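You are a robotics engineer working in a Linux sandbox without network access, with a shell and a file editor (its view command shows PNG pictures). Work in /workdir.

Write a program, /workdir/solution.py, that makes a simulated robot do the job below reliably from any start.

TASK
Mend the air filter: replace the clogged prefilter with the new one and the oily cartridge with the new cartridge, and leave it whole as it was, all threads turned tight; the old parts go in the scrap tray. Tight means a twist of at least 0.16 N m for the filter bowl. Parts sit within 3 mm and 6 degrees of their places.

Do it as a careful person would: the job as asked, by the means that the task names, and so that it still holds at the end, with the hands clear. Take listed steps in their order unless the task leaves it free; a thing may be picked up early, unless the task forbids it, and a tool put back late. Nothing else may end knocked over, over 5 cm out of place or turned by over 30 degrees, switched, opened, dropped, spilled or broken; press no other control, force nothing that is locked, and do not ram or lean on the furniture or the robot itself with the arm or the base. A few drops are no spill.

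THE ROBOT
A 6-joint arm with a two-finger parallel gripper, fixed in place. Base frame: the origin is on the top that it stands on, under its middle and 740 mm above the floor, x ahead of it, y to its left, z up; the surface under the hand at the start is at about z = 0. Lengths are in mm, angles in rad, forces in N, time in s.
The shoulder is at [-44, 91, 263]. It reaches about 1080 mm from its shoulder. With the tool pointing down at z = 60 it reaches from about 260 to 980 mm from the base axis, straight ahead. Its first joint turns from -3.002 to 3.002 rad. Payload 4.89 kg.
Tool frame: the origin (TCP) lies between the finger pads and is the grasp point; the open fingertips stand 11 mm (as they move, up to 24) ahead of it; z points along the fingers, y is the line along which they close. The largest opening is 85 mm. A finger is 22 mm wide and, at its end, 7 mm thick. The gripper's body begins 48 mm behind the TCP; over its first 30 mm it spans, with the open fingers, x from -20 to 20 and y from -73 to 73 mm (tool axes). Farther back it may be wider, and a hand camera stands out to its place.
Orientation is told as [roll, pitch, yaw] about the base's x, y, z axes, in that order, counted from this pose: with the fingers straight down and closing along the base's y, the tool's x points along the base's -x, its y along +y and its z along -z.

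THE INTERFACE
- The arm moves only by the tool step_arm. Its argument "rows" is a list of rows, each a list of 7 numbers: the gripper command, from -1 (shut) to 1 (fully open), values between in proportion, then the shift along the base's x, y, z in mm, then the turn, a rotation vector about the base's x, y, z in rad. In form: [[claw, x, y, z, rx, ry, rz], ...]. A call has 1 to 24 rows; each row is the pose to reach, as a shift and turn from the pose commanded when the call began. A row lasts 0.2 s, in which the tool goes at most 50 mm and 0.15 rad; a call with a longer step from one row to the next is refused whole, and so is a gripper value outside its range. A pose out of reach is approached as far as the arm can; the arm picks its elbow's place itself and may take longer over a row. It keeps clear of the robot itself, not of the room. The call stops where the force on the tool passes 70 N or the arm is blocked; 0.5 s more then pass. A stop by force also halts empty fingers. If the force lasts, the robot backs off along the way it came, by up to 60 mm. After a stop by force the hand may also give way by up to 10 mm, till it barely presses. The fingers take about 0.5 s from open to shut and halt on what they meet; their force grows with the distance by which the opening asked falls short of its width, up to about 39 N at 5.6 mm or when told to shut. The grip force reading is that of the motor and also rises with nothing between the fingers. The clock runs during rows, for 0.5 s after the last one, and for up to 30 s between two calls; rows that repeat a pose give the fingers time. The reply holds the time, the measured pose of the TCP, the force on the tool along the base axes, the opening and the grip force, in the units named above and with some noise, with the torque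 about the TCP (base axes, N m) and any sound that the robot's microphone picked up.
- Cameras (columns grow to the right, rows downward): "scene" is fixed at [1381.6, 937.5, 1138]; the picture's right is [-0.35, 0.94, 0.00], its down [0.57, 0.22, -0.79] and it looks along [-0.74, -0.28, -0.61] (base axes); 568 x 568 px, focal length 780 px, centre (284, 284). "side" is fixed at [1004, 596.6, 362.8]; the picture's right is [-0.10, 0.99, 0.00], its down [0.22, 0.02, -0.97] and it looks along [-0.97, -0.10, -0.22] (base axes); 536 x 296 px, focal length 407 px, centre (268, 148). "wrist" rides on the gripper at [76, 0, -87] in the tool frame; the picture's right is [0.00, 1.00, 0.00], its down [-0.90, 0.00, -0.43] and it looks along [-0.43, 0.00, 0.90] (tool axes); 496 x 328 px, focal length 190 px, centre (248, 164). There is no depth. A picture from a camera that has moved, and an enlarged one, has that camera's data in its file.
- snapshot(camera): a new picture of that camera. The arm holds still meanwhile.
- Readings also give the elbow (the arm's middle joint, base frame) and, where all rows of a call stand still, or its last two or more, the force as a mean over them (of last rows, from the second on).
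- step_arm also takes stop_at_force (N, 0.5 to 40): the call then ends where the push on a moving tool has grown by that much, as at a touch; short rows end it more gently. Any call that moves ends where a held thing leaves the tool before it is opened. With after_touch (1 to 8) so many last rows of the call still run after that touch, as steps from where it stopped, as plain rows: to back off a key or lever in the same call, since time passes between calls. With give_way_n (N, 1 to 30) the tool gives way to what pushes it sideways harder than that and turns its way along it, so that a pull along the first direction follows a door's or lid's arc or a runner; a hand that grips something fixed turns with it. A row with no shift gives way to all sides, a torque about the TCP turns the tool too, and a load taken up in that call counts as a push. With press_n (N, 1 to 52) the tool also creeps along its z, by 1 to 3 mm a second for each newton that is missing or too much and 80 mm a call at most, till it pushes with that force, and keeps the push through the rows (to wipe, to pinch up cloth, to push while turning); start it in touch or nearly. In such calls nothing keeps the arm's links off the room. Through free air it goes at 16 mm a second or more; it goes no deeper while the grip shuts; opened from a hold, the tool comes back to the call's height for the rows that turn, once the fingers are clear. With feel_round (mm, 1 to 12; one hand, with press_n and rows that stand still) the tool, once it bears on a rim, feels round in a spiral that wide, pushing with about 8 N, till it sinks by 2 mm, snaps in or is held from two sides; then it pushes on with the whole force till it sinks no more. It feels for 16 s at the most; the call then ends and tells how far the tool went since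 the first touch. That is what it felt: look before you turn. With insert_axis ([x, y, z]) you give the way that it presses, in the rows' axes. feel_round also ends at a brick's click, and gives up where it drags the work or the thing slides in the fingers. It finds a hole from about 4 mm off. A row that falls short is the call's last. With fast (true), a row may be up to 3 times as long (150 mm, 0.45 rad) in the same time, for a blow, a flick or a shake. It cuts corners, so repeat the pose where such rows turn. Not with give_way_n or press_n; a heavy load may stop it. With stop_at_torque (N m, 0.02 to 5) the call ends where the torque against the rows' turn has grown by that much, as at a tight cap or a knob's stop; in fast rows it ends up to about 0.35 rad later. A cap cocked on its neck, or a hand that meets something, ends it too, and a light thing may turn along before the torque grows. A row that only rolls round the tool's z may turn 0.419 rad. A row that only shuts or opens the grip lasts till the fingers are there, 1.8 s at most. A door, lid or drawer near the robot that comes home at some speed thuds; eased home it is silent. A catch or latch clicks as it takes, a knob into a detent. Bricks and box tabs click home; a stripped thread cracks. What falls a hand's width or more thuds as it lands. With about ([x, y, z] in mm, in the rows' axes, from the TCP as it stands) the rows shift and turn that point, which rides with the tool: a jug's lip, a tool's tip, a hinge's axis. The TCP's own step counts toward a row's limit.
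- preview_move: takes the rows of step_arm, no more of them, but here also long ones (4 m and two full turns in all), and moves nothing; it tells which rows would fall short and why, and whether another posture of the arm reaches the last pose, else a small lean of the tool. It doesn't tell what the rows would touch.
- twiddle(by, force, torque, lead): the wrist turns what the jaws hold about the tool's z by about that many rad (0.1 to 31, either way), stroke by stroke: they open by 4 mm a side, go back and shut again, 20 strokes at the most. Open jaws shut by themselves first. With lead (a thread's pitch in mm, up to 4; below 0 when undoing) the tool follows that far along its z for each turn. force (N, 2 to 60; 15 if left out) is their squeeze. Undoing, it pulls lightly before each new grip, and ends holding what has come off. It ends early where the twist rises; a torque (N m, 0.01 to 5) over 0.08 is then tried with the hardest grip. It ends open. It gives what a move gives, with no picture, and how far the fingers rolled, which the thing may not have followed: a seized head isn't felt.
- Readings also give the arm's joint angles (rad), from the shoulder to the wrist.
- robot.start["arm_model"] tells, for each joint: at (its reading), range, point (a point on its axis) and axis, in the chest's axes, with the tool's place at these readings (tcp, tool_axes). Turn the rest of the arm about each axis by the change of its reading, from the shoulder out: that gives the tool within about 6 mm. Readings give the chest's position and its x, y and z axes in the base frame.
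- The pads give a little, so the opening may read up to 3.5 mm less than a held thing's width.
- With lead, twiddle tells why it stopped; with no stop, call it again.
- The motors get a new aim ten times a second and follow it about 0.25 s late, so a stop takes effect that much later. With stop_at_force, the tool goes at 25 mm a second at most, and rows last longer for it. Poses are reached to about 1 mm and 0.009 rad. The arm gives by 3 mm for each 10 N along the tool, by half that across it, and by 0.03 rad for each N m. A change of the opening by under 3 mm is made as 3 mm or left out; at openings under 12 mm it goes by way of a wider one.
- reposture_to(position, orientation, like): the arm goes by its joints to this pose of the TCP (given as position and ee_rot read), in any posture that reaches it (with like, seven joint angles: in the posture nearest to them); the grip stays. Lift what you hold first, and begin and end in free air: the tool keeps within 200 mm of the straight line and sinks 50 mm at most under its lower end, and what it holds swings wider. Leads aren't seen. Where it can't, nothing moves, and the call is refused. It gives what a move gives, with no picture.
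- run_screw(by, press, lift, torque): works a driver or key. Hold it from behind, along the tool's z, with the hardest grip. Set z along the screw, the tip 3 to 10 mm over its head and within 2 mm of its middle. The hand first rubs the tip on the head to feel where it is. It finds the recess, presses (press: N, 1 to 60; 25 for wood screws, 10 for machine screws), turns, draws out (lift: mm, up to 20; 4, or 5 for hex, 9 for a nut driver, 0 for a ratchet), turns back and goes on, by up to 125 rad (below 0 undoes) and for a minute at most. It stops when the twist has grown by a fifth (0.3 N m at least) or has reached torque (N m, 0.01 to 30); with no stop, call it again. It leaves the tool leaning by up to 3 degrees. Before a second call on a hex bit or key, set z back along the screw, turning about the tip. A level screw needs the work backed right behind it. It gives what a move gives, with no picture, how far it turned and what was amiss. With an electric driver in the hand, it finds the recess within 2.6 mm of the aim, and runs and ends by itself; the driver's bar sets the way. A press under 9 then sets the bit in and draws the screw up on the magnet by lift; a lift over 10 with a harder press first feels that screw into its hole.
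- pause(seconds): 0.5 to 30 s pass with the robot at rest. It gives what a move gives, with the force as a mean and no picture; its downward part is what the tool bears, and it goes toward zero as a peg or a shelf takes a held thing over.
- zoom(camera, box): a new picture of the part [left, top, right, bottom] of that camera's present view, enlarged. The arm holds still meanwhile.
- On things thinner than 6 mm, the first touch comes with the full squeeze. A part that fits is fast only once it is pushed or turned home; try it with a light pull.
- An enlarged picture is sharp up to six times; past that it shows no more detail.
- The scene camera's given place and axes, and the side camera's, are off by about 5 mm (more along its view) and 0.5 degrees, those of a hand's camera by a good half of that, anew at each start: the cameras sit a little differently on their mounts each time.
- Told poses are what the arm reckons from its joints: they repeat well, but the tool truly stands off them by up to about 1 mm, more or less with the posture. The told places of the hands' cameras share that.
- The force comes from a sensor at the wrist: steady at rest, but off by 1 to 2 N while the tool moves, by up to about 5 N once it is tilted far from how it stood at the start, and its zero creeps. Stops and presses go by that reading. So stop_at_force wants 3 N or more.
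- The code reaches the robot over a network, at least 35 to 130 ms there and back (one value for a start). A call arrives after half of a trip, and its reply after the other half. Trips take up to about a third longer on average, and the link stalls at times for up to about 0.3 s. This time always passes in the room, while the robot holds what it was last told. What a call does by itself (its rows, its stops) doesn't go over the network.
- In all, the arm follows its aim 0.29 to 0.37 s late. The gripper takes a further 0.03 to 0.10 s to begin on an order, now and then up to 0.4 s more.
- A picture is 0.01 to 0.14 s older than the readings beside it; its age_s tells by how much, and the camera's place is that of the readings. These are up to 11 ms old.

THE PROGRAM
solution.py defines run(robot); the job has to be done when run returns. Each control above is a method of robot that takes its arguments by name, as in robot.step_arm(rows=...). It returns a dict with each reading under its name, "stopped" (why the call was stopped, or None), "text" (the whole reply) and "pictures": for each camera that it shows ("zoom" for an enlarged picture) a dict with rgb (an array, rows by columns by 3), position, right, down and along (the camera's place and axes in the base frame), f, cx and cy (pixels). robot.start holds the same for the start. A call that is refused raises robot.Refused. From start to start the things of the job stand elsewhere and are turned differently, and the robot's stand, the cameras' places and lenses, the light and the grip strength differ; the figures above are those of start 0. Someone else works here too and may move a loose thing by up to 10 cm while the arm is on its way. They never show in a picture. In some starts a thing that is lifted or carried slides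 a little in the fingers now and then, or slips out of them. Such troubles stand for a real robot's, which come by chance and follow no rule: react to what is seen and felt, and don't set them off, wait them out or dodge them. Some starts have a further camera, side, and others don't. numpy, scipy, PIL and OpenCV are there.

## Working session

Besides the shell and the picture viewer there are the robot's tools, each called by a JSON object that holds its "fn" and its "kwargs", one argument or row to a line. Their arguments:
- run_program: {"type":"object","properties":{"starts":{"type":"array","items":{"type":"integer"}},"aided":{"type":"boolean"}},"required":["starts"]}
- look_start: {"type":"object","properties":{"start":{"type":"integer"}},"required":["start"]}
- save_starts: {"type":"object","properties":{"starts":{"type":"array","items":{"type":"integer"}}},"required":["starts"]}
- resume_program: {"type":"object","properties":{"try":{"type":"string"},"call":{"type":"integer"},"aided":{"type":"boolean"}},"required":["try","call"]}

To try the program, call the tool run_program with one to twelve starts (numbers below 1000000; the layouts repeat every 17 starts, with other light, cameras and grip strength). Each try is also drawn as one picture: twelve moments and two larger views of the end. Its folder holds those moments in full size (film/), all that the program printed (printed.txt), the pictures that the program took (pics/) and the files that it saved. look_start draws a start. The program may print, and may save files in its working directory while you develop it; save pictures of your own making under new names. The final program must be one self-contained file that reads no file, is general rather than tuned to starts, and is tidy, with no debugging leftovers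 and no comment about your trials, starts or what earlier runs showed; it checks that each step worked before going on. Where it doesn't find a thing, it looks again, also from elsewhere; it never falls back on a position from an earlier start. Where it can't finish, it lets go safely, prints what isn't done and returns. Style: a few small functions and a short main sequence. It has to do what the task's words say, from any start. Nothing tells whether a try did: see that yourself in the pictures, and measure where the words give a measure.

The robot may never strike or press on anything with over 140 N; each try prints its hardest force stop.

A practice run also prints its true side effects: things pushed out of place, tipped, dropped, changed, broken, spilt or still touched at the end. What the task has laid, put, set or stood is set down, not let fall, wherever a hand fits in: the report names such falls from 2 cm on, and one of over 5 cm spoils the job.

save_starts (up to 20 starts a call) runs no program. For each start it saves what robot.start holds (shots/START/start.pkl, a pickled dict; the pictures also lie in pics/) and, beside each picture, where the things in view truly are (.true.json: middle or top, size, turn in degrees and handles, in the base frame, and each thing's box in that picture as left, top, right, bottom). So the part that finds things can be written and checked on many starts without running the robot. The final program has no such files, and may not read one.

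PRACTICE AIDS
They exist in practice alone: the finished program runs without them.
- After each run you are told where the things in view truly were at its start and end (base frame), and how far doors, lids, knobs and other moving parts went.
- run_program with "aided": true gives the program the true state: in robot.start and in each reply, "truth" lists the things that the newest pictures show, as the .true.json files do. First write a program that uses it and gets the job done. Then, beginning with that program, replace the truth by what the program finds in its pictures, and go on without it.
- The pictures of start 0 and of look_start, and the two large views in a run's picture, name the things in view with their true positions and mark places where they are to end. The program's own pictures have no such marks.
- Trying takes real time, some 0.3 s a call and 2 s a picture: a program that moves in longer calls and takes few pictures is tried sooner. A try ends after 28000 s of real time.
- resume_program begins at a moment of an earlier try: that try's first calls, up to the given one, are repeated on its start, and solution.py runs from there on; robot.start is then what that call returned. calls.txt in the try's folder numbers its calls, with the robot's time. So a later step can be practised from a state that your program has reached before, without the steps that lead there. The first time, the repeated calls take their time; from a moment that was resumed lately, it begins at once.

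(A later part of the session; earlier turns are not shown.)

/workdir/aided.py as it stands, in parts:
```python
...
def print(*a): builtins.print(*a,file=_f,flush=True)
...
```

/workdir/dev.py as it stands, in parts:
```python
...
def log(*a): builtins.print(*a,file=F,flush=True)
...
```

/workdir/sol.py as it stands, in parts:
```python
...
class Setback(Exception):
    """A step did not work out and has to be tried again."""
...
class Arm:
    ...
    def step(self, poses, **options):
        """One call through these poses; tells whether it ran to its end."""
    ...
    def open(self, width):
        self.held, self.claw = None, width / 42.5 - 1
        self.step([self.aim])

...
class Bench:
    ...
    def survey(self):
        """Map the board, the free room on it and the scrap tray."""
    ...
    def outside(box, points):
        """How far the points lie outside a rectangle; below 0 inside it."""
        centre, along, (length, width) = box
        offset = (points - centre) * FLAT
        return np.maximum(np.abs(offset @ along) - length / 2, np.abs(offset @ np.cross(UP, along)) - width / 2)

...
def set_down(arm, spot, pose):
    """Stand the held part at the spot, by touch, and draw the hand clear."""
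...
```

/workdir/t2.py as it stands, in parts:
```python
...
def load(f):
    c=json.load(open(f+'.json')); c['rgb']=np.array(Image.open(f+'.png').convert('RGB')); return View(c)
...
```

```bash
cd /workdir && sed -n 740,1100p sol.py
```

```text
                    view, found = wider, lying
        return self.accept(part, view, *found)

    def locate(self, station, part):
        """Find a part whose place is not known: round the head, or else fallen on its post."""
        if part.place is not None or part.on_post or part is self.arm.held:
            return
        for least, views in ((0.3, islice(self.overviews(), 2)), (0.1, self.overviews())):
            for view in views:
                if any(self.examine(part, view, pixel) for pixel in self.candidates(view, part, least)):
                    return
        self.arm.travel(hand_pose(station.post, 0 * UP, station.yaw))
        without, with_it = (self.sight(station.shape(also), station.post, 8)[1] for also in (None, part))
        if with_it < max(without + 0.04, SEEN):
            raise Setback(f"the {part.name} was not found")
        part.on_post, part.proud = True, 3.0

    def sight_post(self, station):
        """Go over a post and measure its place by what is on it."""
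        for _ in range(2):
            self.arm.travel(hand_pose(station.post, 0 * UP, station.yaw))
            post, score, _ = self.sight(station.shape(), station.post, 8)
            if score > SEEN:
                station.post = post
                return
            self.follow_head()
        raise Setback("the post does not look as it should")

    def follow_head(self):
        """Find the posts afresh after the head has shifted."""
        if self.measure_block(self.centre):
            for station in self.stations:
                inward = self.along * np.sign(self.along @ heading(station.yaw))
                station.post, station.yaw = self.centre - POST_SPACING / 2 * inward, bearing(inward)

    def sight_held(self):
        """The upright held part's foot in the hand's frame, and its score."""
        arm = self.arm
        foot, score, view = self.sight(arm.held.shape, arm.position + attitude(arm.pose).apply(arm.grasp), 4)
        as_at_start = self.lens.told_eye + view.told_axes @ (foot - view.told_eye) @ self.lens.told_axes
        return attitude(self.lens_pose).inv().apply(as_at_start - self.lens_pose[:3]), score


# ---------------------------------------------------------------- taking and setting down

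def pull_test(arm, slack):
    """Lift a little; tells whether what is held comes along. If not, the hand goes back."""
    start = arm.aim[2]
    for _ in range(3):
        arm.move([0, 0, 1.5, 0, 0, 0])
        if slack - arm.lift > 4:
            arm.move([0, 0, start - arm.aim[2], 0, 0, 0])
            return False
    return True


def unscrew(arm, bowl):
    for stroke in range(TRIES):
        if stroke:
            arm.open(bowl.width + 12)
            arm.rewind(WRIST_LIMIT)
        slack = arm.lift
        arm.close_on(bowl)
        if stroke:
            arm.screw(arm.wrist + WRIST_LIMIT)
        if pull_test(arm, slack):
            return
    raise Setback("the bowl does not come off")


def pull_off(arm, part):
    """Draw a part up until it gives way, without lifting the head."""
    slack = arm.lift
    arm.close_on(part)
    start = arm.position[2]
    for _ in range(9):
        arm.move([0, 0, 2, 0, 0, 0], speed=1)
        if arm.position[2] > start + 5:
            break
    if slack - arm.lift > 4:
        arm.move([0, 0, start - arm.aim[2], 0, 0, 0], speed=2)
        raise Setback(f"the {part.name} does not come off")


def take_from_post(bench, station, part):
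    arm = bench.arm
    arm.rise()
    arm.open(part.width + 20)
    bench.sight_post(station)
    arm.go(hand_pose(station.post, -(part.seat + part.height + FINGERTIPS + 4) * UP, station.yaw))
    if arm.touch(part.seat + part.proud + part.grip, speed=5, force=8):
        raise Setback(f"the fingers met something beside the {part.name}")
    (unscrew if part is station.bowl else pull_off)(arm, part)
    part.on_post, part.proud = False, 0.0


def grip_pose(part, yaw, lean):
    """The pose in which a loose part is gripped; a lying one leaves no choice of yaw or lean."""
    if part.stands:
        return hand_pose(part.place + 8 * UP, (8 - part.grip) * UP, yaw, lean)
    underside = part.place + part.height / 2 * part.axis - part.width / 2 * UP
    return np.r_[underside + (FINGERTIPS + 2) * UP, 0, 0, bearing(-part.axis)]


def take_from_bench(bench, part):
    """Grip a loose part, with a small lean if the arm needs one to get at it."""
    arm = bench.arm
    arm.rise()
    arm.open(part.width + 20)
    choices = [(yaw, lean) for yaw in YAWS for lean in (0, -0.25, 0.25)] if part.stands else [(0, 0)]
    pose = bench.best_pose(part, [grip_pose(part, *choice) for choice in choices])
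    if pose is None:
        part.place = None
        raise Setback(f"the hand cannot get at the {part.name}")
    arm.travel(pose)
    for reach in (12, 3):
        bench.confirm(part, reach)
        pose = grip_pose(part, pose[5], pose[4])
        arm.go(at_height(pose, pose[2] + part.height + FINGERTIPS + 12 - part.grip))
    foot, part.place = part.place, None
    if arm.touch(pose[2], speed=5, force=8) and (part.stands or arm.position[2] > pose[2] + 0.4 * part.width):
        raise Setback(f"the fingers met something beside the {part.name}")
    arm.close_on(part)
    arm.grasp, arm.lean = arm.to_hand(foot), pose[4] + math.acos(part.axis[2])


def pick_up(bench, station, part):
    """Get the part into the hand, wherever it is."""
    bench.locate(station, part)
    if part.on_post:
        take_from_post(bench, station, part)
    elif part is not bench.arm.held:
        take_from_bench(bench, part)


def set_down(arm, spot, pose):
    """Stand the held part at the spot, by touch, and draw the hand clear."""
    part = arm.held
    arm.travel(pose)
    arm.go(at_height(pose, pose[2] + 22))
    if not arm.touch(pose[2] - 14):
        raise Setback(f"there is no floor under the {part.name}")
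    arm.open(part.width + 16)
    part.place, part.axis = spot, UP
    arm.rise()


def pose_over(bench, spot, floor_colour):
    """Carry the held part over a spot; gives the pose that stands it there, if the spot is bare.

    A hand that has to lean far leans away from the base, so that the arm's wrist stays high.
    """
    arm, part = bench.arm, bench.arm.held
    lean = min(arm.lean, MOST_LEAN)
    yaws = [yaw for yaw in YAWS if lean < 0.3 or abs(wrap(yaw - bearing(spot))) < 0.9]
    pose = bench.best_pose(part, [hand_pose(spot, arm.grasp, yaw, lean) for yaw in yaws])
    if pose is None:
        return None
    if lean > 0.3:
        return pose
    arm.travel(pose)
    bare = bench.snapshot().shows(floor_colour, grid(spot, part.radius, CELL)).mean() > 0.9
    return pose if bare else None


def park(bench, near):
    """Stand the held part on a bare piece of the board."""
    for spot in bench.free_spots(bench.arm.held, near):
        pose = pose_over(bench, spot, TAN)
        if pose is not None:
            return set_down(bench.arm, spot, pose)
    raise Setback(f"there is no room for the {bench.arm.held.name}")


# ---------------------------------------------------------------- the steps of the job

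def put_aside(bench, station, part):
    pick_up(bench, station, part)
    park(bench, station.post)


def fetch(bench, station, part):
    """Take a fresh grip on the part, standing it up first if it lies or the hand had to lean."""
    for _ in range(TRIES):
        if bench.arm.held:
            park(bench, station.post)
        pick_up(bench, station, part)
        if not bench.arm.lean:
            return
    raise Setback(f"the {part.name} cannot be gripped squarely")


def scrap(bench, station, part):
    bench.locate(station, part)
    if part.place is not None and bench.outside(bench.tray, part.place) < 0:
        return None
    fetch(bench, station, part)
    centre, along, _ = bench.tray
    for shift in (-22, 22, 0):
        spot = centre + shift * along + TRAY_FLOOR_Z * UP
        if all(apart(spot, p.place) > 35 for p in bench.parts() if p.place is not None and p is not part):
            pose = pose_over(bench, spot, TRAY_RED)
            if pose is not None:
                return set_down(bench.arm, spot, pose)
    bench.survey()
    raise Setback("found no room in the scrap tray")


def lower_onto_post(arm, part, proud):
    """Lower a part until it bears, at most so far over its seat; feel for the post if it catches."""
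    home = part.seat + part.grip
    met = arm.touch(home - 7, speed=1.5)
    if met and arm.position[2] > home + proud:
        arm.press(10, rows=2, feel_round=3)
    if not met or arm.position[2] > home + proud:
        raise Setback(f"the {part.name} missed the post")


def snap_on(arm, baffle):
    slack, arm.heard = arm.lift, ""
    lower_onto_post(arm, baffle, proud=4.5)
    for force in (30, 42):
        arm.press(force, rows=10)
        arm.press(2, rows=5)
        if "snap" in arm.heard or not pull_test(arm, slack):
            return
    raise Setback("the baffle does not snap on")


def screw_on(arm, bowl):
    slack = arm.state["torque"][2]
    lower_onto_post(arm, bowl, proud=8)
    bowl.on_post = True
    turned = twist = 0
    while twist < TIGHT and turned < 25:
        angle = 0.3 if twist < 0.1 else 0.04
        if arm.wrist + angle > WRIST_LIMIT:
            arm.open(bowl.width + 12)
            arm.rewind(-WRIST_LIMIT)
            slack = arm.state["torque"][2]
            arm.close_on(bowl)
        arm.screw(-angle)
        turned += angle
        twist = max(twist, arm.state["torque"][2] - slack)
    if twist < TIGHT or turned < 10:
        raise Setback("the bowl does not screw down")


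def mount(bench, station, part):
    """Fetch a part, line it up with the post and fit it."""
    arm = bench.arm
    fetch(bench, station, part)
    gripped, clarity = bench.sight_held()
    bench.sight_post(station)
    carried, score = bench.sight_held()
    limit = 1.8 if part is station.bowl else 3
    if apart(carried, gripped) > limit or apart(gripped, 0 * UP) > 3 or score < max(0.5 * clarity, 0.2):
        raise Setback(f"the {part.name} sits askew in the fingers")
    arm.grasp = (gripped + carried) / 2
    arm.go(hand_pose(station.post + 118 * UP, arm.grasp, arm.aim[5]))
    if part is station.bowl:
        screw_on(arm, part)
    elif part is station.baffle:
        snap_on(arm, part)
    else:
        lower_onto_post(arm, part, proud=2.5)
    arm.open(part.width + 14)
    part.on_post = True
    arm.rise()


def look_round(bench):
    bench.survey()
    for station in bench.stations:
        station.new.place = None
        bench.locate(station, station.new)


def attempt(step, bench, *arguments):
    """Run a step, and again after each setback, up to TRIES times."""
    for tries_left in reversed(range(TRIES)):
        try:
            return step(bench, *arguments)
        except Setback as setback:
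            held = bench.arm.held
            if held and held.on_post:
                bench.arm.open(held.width + 12)
            if not tries_left:
                raise
            print(f"Trying again: {setback}.")


def let_go(bench):
    """Set down whatever is held, on the board if there is room, and take the hand out of the way."""
    arm = bench.arm
    try:
        if arm.held:
            with suppress(Setback):
                park(bench, bench.centre)
        if arm.held:
            arm.touch(FINGERTIPS, speed=5)
            arm.open(arm.held.width + 16)
        arm.rise()
    except (Setback, bench.robot.Refused) as problem:
        print(f"The hand could not be cleared: {problem}.")


def run(robot):
    bench = Bench(robot)
    to_do = ["replace the prefilter", "replace the cartridge"]
    try:
        attempt(Bench.find_head, bench)
        for station in bench.stations:
            attempt(look_round, bench)
            attempt(put_aside, bench, station, station.bowl)
            attempt(put_aside, bench, station, station.baffle)
            attempt(scrap, bench, station, station.old)
            for part in (station.new, station.baffle, station.bowl):
                attempt(mount, bench, station, part)
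            to_do.pop(0)
        bench.arm.rise(SURVEY_Z)
    except (Setback, robot.Refused) as problem:
        let_go(bench)
        print(f"Stopped, because {problem}. Not done: {', '.join(to_do)}.")
```

```bash
cd /workdir && cat ed.py && python - <<'EOF'
import re
s=open('sol.py').read()
def rep(a,b):
    global s
    assert s.count(a)==1,(a,s.count(a))
    s=s.replace(a,b)
rep('''        if pose is not None:
            return set_down(bench.arm, spot, pose)
    raise Setback(f"there is no room''','''        if pose is not None:
            set_down(bench.arm, spot, pose)
            return
    raise Setback(f"there is no room''')
rep('''    if part.place is not None and bench.outside(bench.tray, part.place) < 0:
        return None
''','''    if part.place is not None and bench.outside(bench.tray, part.place) < 0:
        return
''')
rep('''            if pose is not None:
                return set_down(bench.arm, spot, pose)
    bench.survey()''','''            if pose is not None:
                set_down(bench.arm, spot, pose)
                return
    bench.survey()''')
rep('''        try:
            return step(bench, *arguments)
        except''','''        try:
            step(bench, *arguments)
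            return
        except''')
open('sol.py','w').write(s)
# unused names
import ast
t=ast.parse(s)
defs=set()
for n in ast.walk(t):
    if isinstance(n,(ast.FunctionDef,ast.ClassDef)): defs.add(n.name)
for n in t.body:
    if isinstance(n,ast.Assign):
        for tg in n.targets:
            for x in ast.walk(tg):
                if isinstance(x,ast.Name): defs.add(x.id)
for d in sorted(defs):
    c=len(re.findall(r'\b'+re.escape(d)+r'\b',s))
    if c<2: print('unused',d)
EOF
cat dev.py
```

```text
s=open('/workdir/sol.py').read()
def rep(a,b):
    global s
    assert s.count(a)==1,(s.count(a),a)
    s=s.replace(a,b)
def between(a,b,new):
    global s
    i=s.index(a); j=s.index(b,i); s=s[:i]+new+s[j:]
def save(): open('/workdir/sol.py','w').write(s); compile(s,'sol','exec')
unused run
import sys,os,shutil,traceback,importlib.util,pickle,builtins
import numpy as np, cv2
spec=importlib.util.spec_from_file_location('sol','/workdir/sol.py'); sol=importlib.util.module_from_spec(spec); sys.modules['sol']=sol; spec.loader.exec_module(sol)
np.set_printoptions(precision=2,suppress=True,linewidth=200)
F=open('out.txt','w')
def log(*a): builtins.print(*a,file=F,flush=True)
def stack(n=2): 
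    fs=[f.name for f in traceback.extract_stack() if f.filename.endswith('sol.py') and f.name not in('step','move','<genexpr>','attempt','run')]
    return '>'.join(fs)
ST=dict(n=0,truth=[],pics=[],t=0)
DROPS=[]; NDROP=0; SEED=0; WHERE=('rise>go',); WHAT=('bowl',); AMONG=4; ROWS=(5,7)
HALF=0
PLAN=[('bowl',2)]*4+[('new prefilter',1)]*3+[('bowl',1),('clogged prefilter',1),('baffle',1),('baffle',2)]
class Done(Exception): pass
class Proxy:
    def __init__(s,r): s.r=r; s.start=r.start; s.Refused=r.Refused
    def __getattr__(s,name):
        def call(**k):
            if name=='step_arm' and DROPS and k['rows'][0][0]==-1 and len(k['rows'])>5 and len(k)==1 and stack().endswith(WHERE) and ST['held']() and ST['held']().name in WHAT and ST['held']():
                ST['carry']=ST.get('carry',0)+1
                if ST['carry'] in DROPS:
                    rows=[list(r) for r in k['rows']]; i=min(int(RNG.integers(*ROWS)),len(rows)-4)
                    for r in rows[i:i+2]: r[0]=(ST['held']().width+14)/42.5-1
                    k['rows']=rows+[rows[-1]]*3; sol.print('FORCED DROP',ST['held']().name,stack().split('>')[-3:])
            o=getattr(s.r,name)(**k); ST['n']+=1
            if 'truth' in o and name!='step_arm': ST['truth']=o['truth']
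            if name=='step_arm':
                ST['t']=o['time_s']
                log(ST['n'],'M',stack(),len(k['rows']),{a:b for a,b in k.items() if a!='rows'} or '','t',o['time_s'],o['position'],o['ee_rot'],'F',o['force'],'T',o['torque'][2],'w',o['grip_width'],'j',o['joint angles'][-1],('STOP '+o['stopped'][:70]) if o['stopped'] else '',o.get('heard',''),'SHORT' if any(x.startswith('out of reach') for x in o) else '')
            elif name=='preview_move':
                if 'every row is in reach' not in o: log(ST['n'],'V',stack(),o['text'][:90])
            else:
                p=list(o['pictures'].values())[0]; ST['pics'].append(dict(n=ST['n'],tag=stack(),pic=p,truth=o.get('truth')))
                if name=='snapshot': log(ST['n'],'P',stack())
            return o
        return call
def wrapfit():
    old=sol.Bench.sight
    def sight(self,shape,foot,reach,*a,**k):
        f,sc,v=r=old(self,shape,foot,reach,*a,**k)
        ST['pics'][-1].update(shape=shape,guess=foot,foot=f,score=sc,mount=self.mount,board=self.board_rgb,args=(a,k))
        near=[t for t in ST['truth'] if 'centre' in t]
        t=min(near,key=lambda t:np.linalg.norm((np.array(t['centre'])-f)[:2])) if near else None
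        log(ST['n'],'S',stack(),'foot',f,'moved',(f-foot)[:2],'score %.2f'%sc,t and (t['name'],(f-np.array(t['centre']))[:2],t['tilt']))
        return r
    sol.Bench.sight=sight
    ff=sol.fit_fallen
    def fit_fallen(part,view,*a):
        f,sc,ax=r=ff(part,view,*a); ST['pics'][-1].update(shape=part.fallen.shape,foot=f,score=sc,mount=np.zeros(6),board=view.board_rgb,args=((ax,),{}),eye=view.eye,axes=view.axes)
        c=f+ax*part.height/2; near=[t for t in ST['truth'] if 'centre' in t]
        t=min(near,key=lambda t:np.linalg.norm((np.array(t['centre'])-c)[:2])) if near else None
        log(ST['n'],'L',stack(),'foot',f,'axis',ax,'score %.2f'%sc,t and (t['name'],(c-np.array(t['centre'])),t['tilt']))
        return r
    sol.fit_fallen=fit_fallen
    for name in ('fit_mount','rectangle','spot_head'):
        def mk(name,o):
            def w(*a):
                r=o(*a); log('  ',name,' '.join(str(np.round(x,3 if name=='fit_mount' else 1).tolist()) for x in r) if r is not None else None); return r
            return w
        setattr(sol,name,mk(name,getattr(sol,name)))
    def pr(*a):
        builtins.print(ST['n'],*a); log(ST['n'],'SAY',*a)
    sol.print=pr
def run(robot):
    global RNG
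    wrapfit(); RNG=np.random.default_rng(int(robot.start['pictures']['scene']['f']*1000)%99991+SEED)
    global WHAT
    if NDROP: WHAT,k=PLAN[RNG.integers(len(PLAN))]; WHAT=(WHAT,); DROPS.append(k)
    init=sol.Arm.__init__
    def ini(self,r): init(self,r); ST['held']=lambda: self.held
    sol.Arm.__init__=ini
    if HALF:
        lr=sol.look_round
        def look_round(b):
            if b.stations[0].new.on_post and b.stations[0].bowl.on_post: raise Done()
            lr(b)
        sol.look_round=look_round
    try: sol.run(Proxy(robot))
    except Done: builtins.print('HALF DONE')
    finally:
        builtins.print('calls',ST['n'],'t',ST['t'])
        pickle.dump(ST['pics'],open('log.pkl','wb'))
```

```bash
cd /workdir && cp dev.py solution.py && cat rep.py
```

```text
import sys,glob,re,numpy as np,collections
S=collections.defaultdict(list)
for d in sorted(glob.glob(f'runs/{sys.argv[1]}_start*')):
    L=open(d+'/out.txt').read().split('\n'); o=[]
    for i,l in enumerate(L):
        m=re.match(r'\d+ S (\S+) foot.*moved \[(.*?)\] score (\S+) (.*)',l)
        if m: S[re.sub(r'.*?>(examine|locate|confirm|sight_post|sight_held).*',r'\1',m[1])].append(float(m[3]))
        if 'fit_mount' in l: o.append('cal '+l.split()[-1])
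        if 'screw_on>screw' in l and 'screw_on' not in L[i+1]: o.append('T'+re.search(r' T (\S+)',l)[1])
        if re.search(r'(screw_on|slide_on|snap_on)>touch.*STOP',l):
            f=eval(re.search(r' F (\[.*?\])',l)[1]); z=eval(re.search(r't [\d.]+ (\[.*?\])',l)[1])[2]; o.append('%s z%.0f f%.1f'%(re.search(r'(\w+)_on',l)[1][:2],z,np.hypot(*f[:2])))
        if 'snap' in l.split(' j ')[-1] and ' M ' in l: o.append('!')
        if 'SHORT' in l: o.append('SHORT')
    print(d[9:],' '.join(o))
for k,v in S.items(): v=np.array(v); print(k,len(v),'low',np.sort(v[v<.3])[::-1][:6],'ok',np.sort(v[v>=.3])[:6],np.median(v))
```

{"fn": "run_program", "kwargs": {
  "starts": [29,35,37,38],
  "aided": true
}}

```text
start 29: the program ran to its end; ended at 836 s after 487 calls; force stops 0; side effects: none; picture: runs/027_start29/film.png
truly, at the start (base frame, mm): new prefilter middle [98.0, 365.0, 23.0], turned -78.0 degrees; new cartridge middle [33.0, 548.0, 23.0], turned -153.0 degrees; baffle middle [173.0, 475.0, 107.0], turned 45.0 degrees; filter bowl middle [173.0, 475.0, 104.0], turned 45.0 degrees; baffle middle [233.0, 534.0, 107.0], turned 45.0 degrees; filter bowl middle [233.0, 534.0, 104.0], turned 45.0 degrees; clogged prefilter middle [173.0, 475.0, 82.0], turned 45.0 degrees; oily cartridge middle [233.0, 534.0, 82.0], turned 45.0 degrees; f scrap top [277.0, 734.0, 10.0], turned 45.0 degrees; filter head middle [203.0, 504.0, 57.0], turned 45.0 degrees; air filter board middle [171.0, 536.0, 3.0], turned 45.0 degrees
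truly, at the end (base frame, mm): new prefilter middle [172.0, 474.0, 82.0], turned -102.0 degrees; new cartridge middle [233.0, 533.0, 82.0], turned -22.0 degrees; baffle middle [172.0, 474.0, 107.0], turned 45.0 degrees; filter bowl middle [172.0, 474.0, 104.0], turned -53.0 degrees; baffle middle [232.0, 533.0, 107.0], turned 43.0 degrees; filter bowl middle [232.0, 533.0, 104.0], turned 131.0 degrees; clogged prefilter middle [260.0, 713.0, 27.0], turned 45.0 degrees; oily cartridge middle [290.0, 744.0, 27.0], turned -136.0 degrees; f scrap top [277.0, 734.0, 10.0], turned 45.0 degrees; filter head middle [202.0, 503.0, 57.0], turned 44.0 degrees; air filter board middle [171.0, 536.0, 3.0], turned 45.0 degrees; scrap tray middle [277.0, 734.0, 20.0], turned 45.0 degrees; air filter leaflet middle [19.0, 756.0, 133.0], turned 44.0 degrees
calls 487 t 835.8

start 35: the program ran to its end; ended at 883 s after 500 calls; force stops 0; side effects: none; picture: runs/027_start35/film.png
truly, at the start (base frame, mm): new prefilter middle [93.0, 412.0, 23.0], turned 158.0 degrees; new cartridge middle [53.0, 435.0, 23.0], turned -126.0 degrees; baffle middle [173.0, 475.0, 107.0], turned 45.0 degrees; filter bowl middle [173.0, 475.0, 104.0], turned 45.0 degrees; baffle middle [233.0, 534.0, 107.0], turned 45.0 degrees; filter bowl middle [233.0, 534.0, 104.0], turned 45.0 degrees; clogged prefilter middle [173.0, 475.0, 82.0], turned 45.0 degrees; oily cartridge middle [233.0, 534.0, 82.0], turned 45.0 degrees; f scrap top [277.0, 734.0, 10.0], turned 45.0 degrees; air filter leaflet middle [-75.0, 660.0, 133.0], turned 47.0 degrees
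truly, at the end (base frame, mm): new prefilter middle [174.0, 476.0, 82.0], turned -168.0 degrees; new cartridge middle [233.0, 536.0, 82.0], turned 31.0 degrees; baffle middle [174.0, 476.0, 107.0], turned 59.0 degrees; filter bowl middle [174.0, 476.0, 104.0], turned -50.0 degrees; baffle middle [233.0, 536.0, 107.0], turned 56.0 degrees; filter bowl middle [233.0, 536.0, 104.0], turned -41.0 degrees; clogged prefilter middle [260.0, 712.0, 27.0], turned 45.0 degrees; oily cartridge middle [292.0, 743.0, 27.0], turned -135.0 degrees; f scrap top [277.0, 735.0, 10.0], turned 45.0 degrees; filter head middle [204.0, 506.0, 57.0], turned 45.0 degrees; air filter board middle [171.0, 537.0, 3.0], turned 45.0 degrees; scrap tray middle [277.0, 735.0, 20.0], turned 45.0 degrees; air filter leaflet middle [-75.0, 660.0, 133.0], turned 47.0 degrees
calls 500 t 882.5

start 37: the program ran to its end; ended at 881 s after 512 calls; force stops 0; side effects: none; picture: runs/027_start37/film.png
truly, at the start (base frame, mm): new prefilter middle [84.0, 364.0, 23.0], turned 95.0 degrees; new cartridge middle [16.0, 532.0, 23.0], turned 174.0 degrees; baffle middle [173.0, 475.0, 107.0], turned 45.0 degrees; filter bowl middle [173.0, 475.0, 104.0], turned 45.0 degrees; baffle middle [233.0, 534.0, 107.0], turned 45.0 degrees; filter bowl middle [233.0, 534.0, 104.0], turned 45.0 degrees; clogged prefilter middle [173.0, 475.0, 82.0], turned 45.0 degrees; oily cartridge middle [233.0, 534.0, 82.0], turned 45.0 degrees; f scrap top [277.0, 734.0, 10.0], turned 45.0 degrees; air filter leaflet middle [-3.0, 737.0, 133.0], turned 43.0 degrees; air filter board middle [171.0, 536.0, 3.0], turned 45.0 degrees; filter head middle [203.0, 504.0, 57.0], turned 45.0 degrees
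truly, at the end (base frame, mm): new prefilter middle [175.0, 475.0, 82.0], turned 71.0 degrees; new cartridge middle [234.0, 535.0, 82.0], turned -20.0 degrees; baffle middle [175.0, 475.0, 107.0], turned 45.0 degrees; filter bowl middle [175.0, 475.0, 104.0], turned -51.0 degrees; baffle middle [234.0, 535.0, 107.0], turned 45.0 degrees; filter bowl middle [234.0, 535.0, 104.0], turned -123.0 degrees; clogged prefilter middle [262.0, 714.0, 27.0], turned 44.0 degrees; oily cartridge middle [292.0, 744.0, 27.0], turned -135.0 degrees; f scrap top [277.0, 735.0, 10.0], turned 45.0 degrees; filter head middle [204.0, 505.0, 57.0], turned 45.0 degrees; air filter board middle [171.0, 537.0, 3.0], turned 45.0 degrees; scrap tray middle [277.0, 735.0, 20.0], turned 45.0 degrees; air filter leaflet middle [-3.0, 737.0, 133.0], turned 43.0 degrees
calls 512 t 881.4

start 38: the program ran to its end; ended at 869 s after 498 calls; force stops 0; side effects: none; picture: runs/027_start38/film.png
truly, at the start (base frame, mm): new prefilter middle [64.0, 355.0, 23.0], turned 68.0 degrees; new cartridge middle [-74.0, 477.0, 23.0], turned 148.0 degrees; baffle middle [173.0, 475.0, 107.0], turned 45.0 degrees; filter bowl middle [173.0, 475.0, 104.0], turned 45.0 degrees; baffle middle [233.0, 534.0, 107.0], turned 45.0 degrees; filter bowl middle [233.0, 534.0, 104.0], turned 45.0 degrees; clogged prefilter middle [173.0, 475.0, 82.0], turned 45.0 degrees; oily cartridge middle [233.0, 534.0, 82.0], turned 45.0 degrees; f scrap top [277.0, 734.0, 10.0], turned 45.0 degrees; filter head middle [203.0, 504.0, 57.0], turned 45.0 degrees; air filter board middle [171.0, 536.0, 3.0], turned 45.0 degrees; air filter leaflet middle [-1.0, 751.0, 133.0], turned 45.0 degrees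; scrap tray middle [277.0, 734.0, 20.0], turned 45.0 degrees
truly, at the end (base frame, mm): new prefilter middle [176.0, 474.0, 82.0], turned 45.0 degrees; new cartridge middle [235.0, 534.0, 82.0], turned -101.0 degrees; baffle middle [176.0, 475.0, 107.0], turned 45.0 degrees; filter bowl middle [176.0, 475.0, 104.0], turned -52.0 degrees; baffle middle [235.0, 534.0, 107.0], turned 45.0 degrees; filter bowl middle [235.0, 534.0, 104.0], turned -21.0 degrees; clogged prefilter middle [262.0, 714.0, 27.0], turned 45.0 degrees; oily cartridge middle [294.0, 746.0, 27.0], turned -134.0 degrees; f scrap top [278.0, 734.0, 10.0], turned 45.0 degrees; filter head middle [205.0, 504.0, 57.0], turned 45.0 degrees; air filter board middle [172.0, 536.0, 3.0], turned 45.0 degrees; scrap tray middle [278.0, 734.0, 20.0], turned 45.0 degrees; air filter leaflet middle [-1.0, 751.0, 133.0], turned 45.0 degrees
calls 498 t 868.6
```

```bash
cd /workdir && python rep.py 027; python - <<'EOF'
import pickle
for r in ('027_start35','027_start29','027_start38'):
    L=pickle.load(open(f'runs/{r}/log.pkl','rb'))
    last=None
    print(r)
    for p in L:
        t=[x for x in (p['truth'] or []) if x['name']=='baffle']
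        cur=[(tuple(round(c) for c in x['centre']),round(x.get('turn',x.get('yaw',0)))) for x in t]
        if cur!=last and cur: print(p['n'],p['tag'][-40:],cur)
        last=cur
print(t[0] if t else L[0]['truth'][0])
EOF
```

```text
start29 cal 0.099 ! T0.33 ! T0.31
start35 cal 0.049 ! T0.31 ! T0.31
start37 cal 0.071 ! T0.3 ! T0.32
start38 cal 0.071 ! T0.27 ! T0.25
locate 12 low [] ok [0.59 0.59 0.61 0.61 0.62 0.65] 0.675
sight_post 48 low [] ok [0.45 0.46 0.46 0.47 0.47 0.5 ] 0.6
confirm 48 low [] ok [0.47 0.48 0.48 0.48 0.49 0.49] 0.61
sight_held 48 low [] ok [0.31 0.33 0.34 0.34 0.36 0.36] 0.41
027_start35
1 find_head>guesses_at_head>snapshot [((173, 475, 107), 45), ((233, 534, 107), 45)]
101 put_aside>park>pose_over>snapshot [((350, 618, 172), 76), ((233, 534, 107), 45)]
109 take_from_post>sight_post>sight>close_up [((351, 618, 13), 76), ((233, 534, 107), 45)]
156 mount>sight_post>sight>close_up [((173, 475, 172), 57), ((233, 534, 107), 45)]
167 p>take_from_bench>confirm>sight>close_up [((173, 475, 107), 59), ((233, 534, 107), 45)]
252 d>survey>overviews>look_down_on>snapshot [((174, 476, 107), 59), ((233, 535, 107), 45)]
327 put_aside>park>pose_over>snapshot [((174, 476, 107), 59), ((147, 621, 172), -112)]
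336 take_from_post>sight_post>sight>close_up [((174, 476, 107), 59), ((147, 621, 13), -112)]
387 mount>sight_post>sight>close_up [((174, 476, 107), 59), ((233, 536, 171), 54)]
400 p>take_from_bench>confirm>sight>close_up [((174, 476, 107), 59), ((233, 535, 107), 56)]
027_start29
1 find_head>guesses_at_head>snapshot [((173, 475, 107), 45), ((233, 534, 107), 45)]
86 put_aside>park>pose_over>snapshot [((173, 474, 107), 45), ((233, 534, 107), 45)]
104 put_aside>park>pose_over>snapshot [((348, 618, 172), 68), ((232, 534, 107), 45)]
112 take_from_post>sight_post>sight>close_up [((350, 618, 13), 68), ((232, 534, 107), 45)]
159 mount>sight_post>sight>close_up [((173, 474, 172), 46), ((232, 534, 107), 45)]
170 p>take_from_bench>confirm>sight>close_up [((173, 475, 107), 46), ((232, 534, 107), 45)]
256 d>survey>overviews>look_down_on>snapshot [((172, 474, 107), 46), ((232, 533, 107), 45)]
315 put_aside>park>pose_over>snapshot [((172, 474, 107), 46), ((231, 533, 107), 45)]
335 put_aside>park>pose_over>snapshot [((172, 474, 107), 46), ((145, 617, 172), -113)]
344 take_from_post>sight_post>sight>close_up [((172, 474, 107), 46), ((144, 618, 13), -113)]
390 mount>sight_held>sight>close_up [((172, 474, 107), 46), ((145, 617, 13), -113)]
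394 mount>sight_post>sight>close_up [((172, 474, 107), 46), ((231, 532, 172), 44)]
407 p>take_from_bench>confirm>sight>close_up [((172, 474, 107), 46), ((232, 533, 107), 44)]
027_start38
1 find_head>guesses_at_head>snapshot [((173, 475, 107), 45), ((233, 534, 107), 45)]
89 put_aside>park>pose_over>snapshot [((174, 474, 107), 45), ((233, 534, 107), 45)]
107 put_aside>park>pose_over>snapshot [((351, 617, 172), 68), ((233, 534, 107), 45)]
115 take_from_post>sight_post>sight>close_up [((351, 617, 13), 68), ((233, 534, 107), 45)]
159 mount>sight_held>sight>close_up [((352, 617, 13), 68), ((233, 534, 107), 45)]
162 mount>sight_post>sight>close_up [((174, 473, 172), 45), ((233, 534, 107), 45)]
173 p>take_from_bench>confirm>sight>close_up [((174, 474, 107), 45), ((233, 534, 107), 45)]
258 d>survey>overviews>look_down_on>snapshot [((174, 474, 107), 45), ((233, 533, 107), 45)]
315 put_aside>park>pose_over>snapshot [((174, 474, 107), 45), ((234, 533, 107), 45)]
335 put_aside>park>pose_over>snapshot [((174, 474, 107), 45), ((354, 619, 172), -123)]
344 take_from_post>sight_post>sight>close_up [((174, 474, 107), 45), ((354, 619, 13), -123)]
384 p>take_from_bench>confirm>sight>close_up [((175, 474, 107), 45), ((354, 619, 13), -123)]
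390 mount>sight_held>sight>close_up [((175, 474, 107), 45), ((354, 618, 13), -123)]
394 mount>sight_post>sight>close_up [((175, 474, 107), 45), ((234, 534, 172), 45)]
406 p>take_from_bench>confirm>sight>close_up [((175, 474, 107), 45), ((234, 534, 107), 46)]
{'name': 'baffle', 'centre': [175.0, 474.0, 107.0], 'size': [34.0, 34.0, 14.0], 'yaw': 45.0, 'tilt': 0, 'foot_top_z': [99.0, 114.0]}
```

```bash
cd /workdir && cp sol.py sol_v4.py && cp sol.py solution.py
```

```text
(no output)
```

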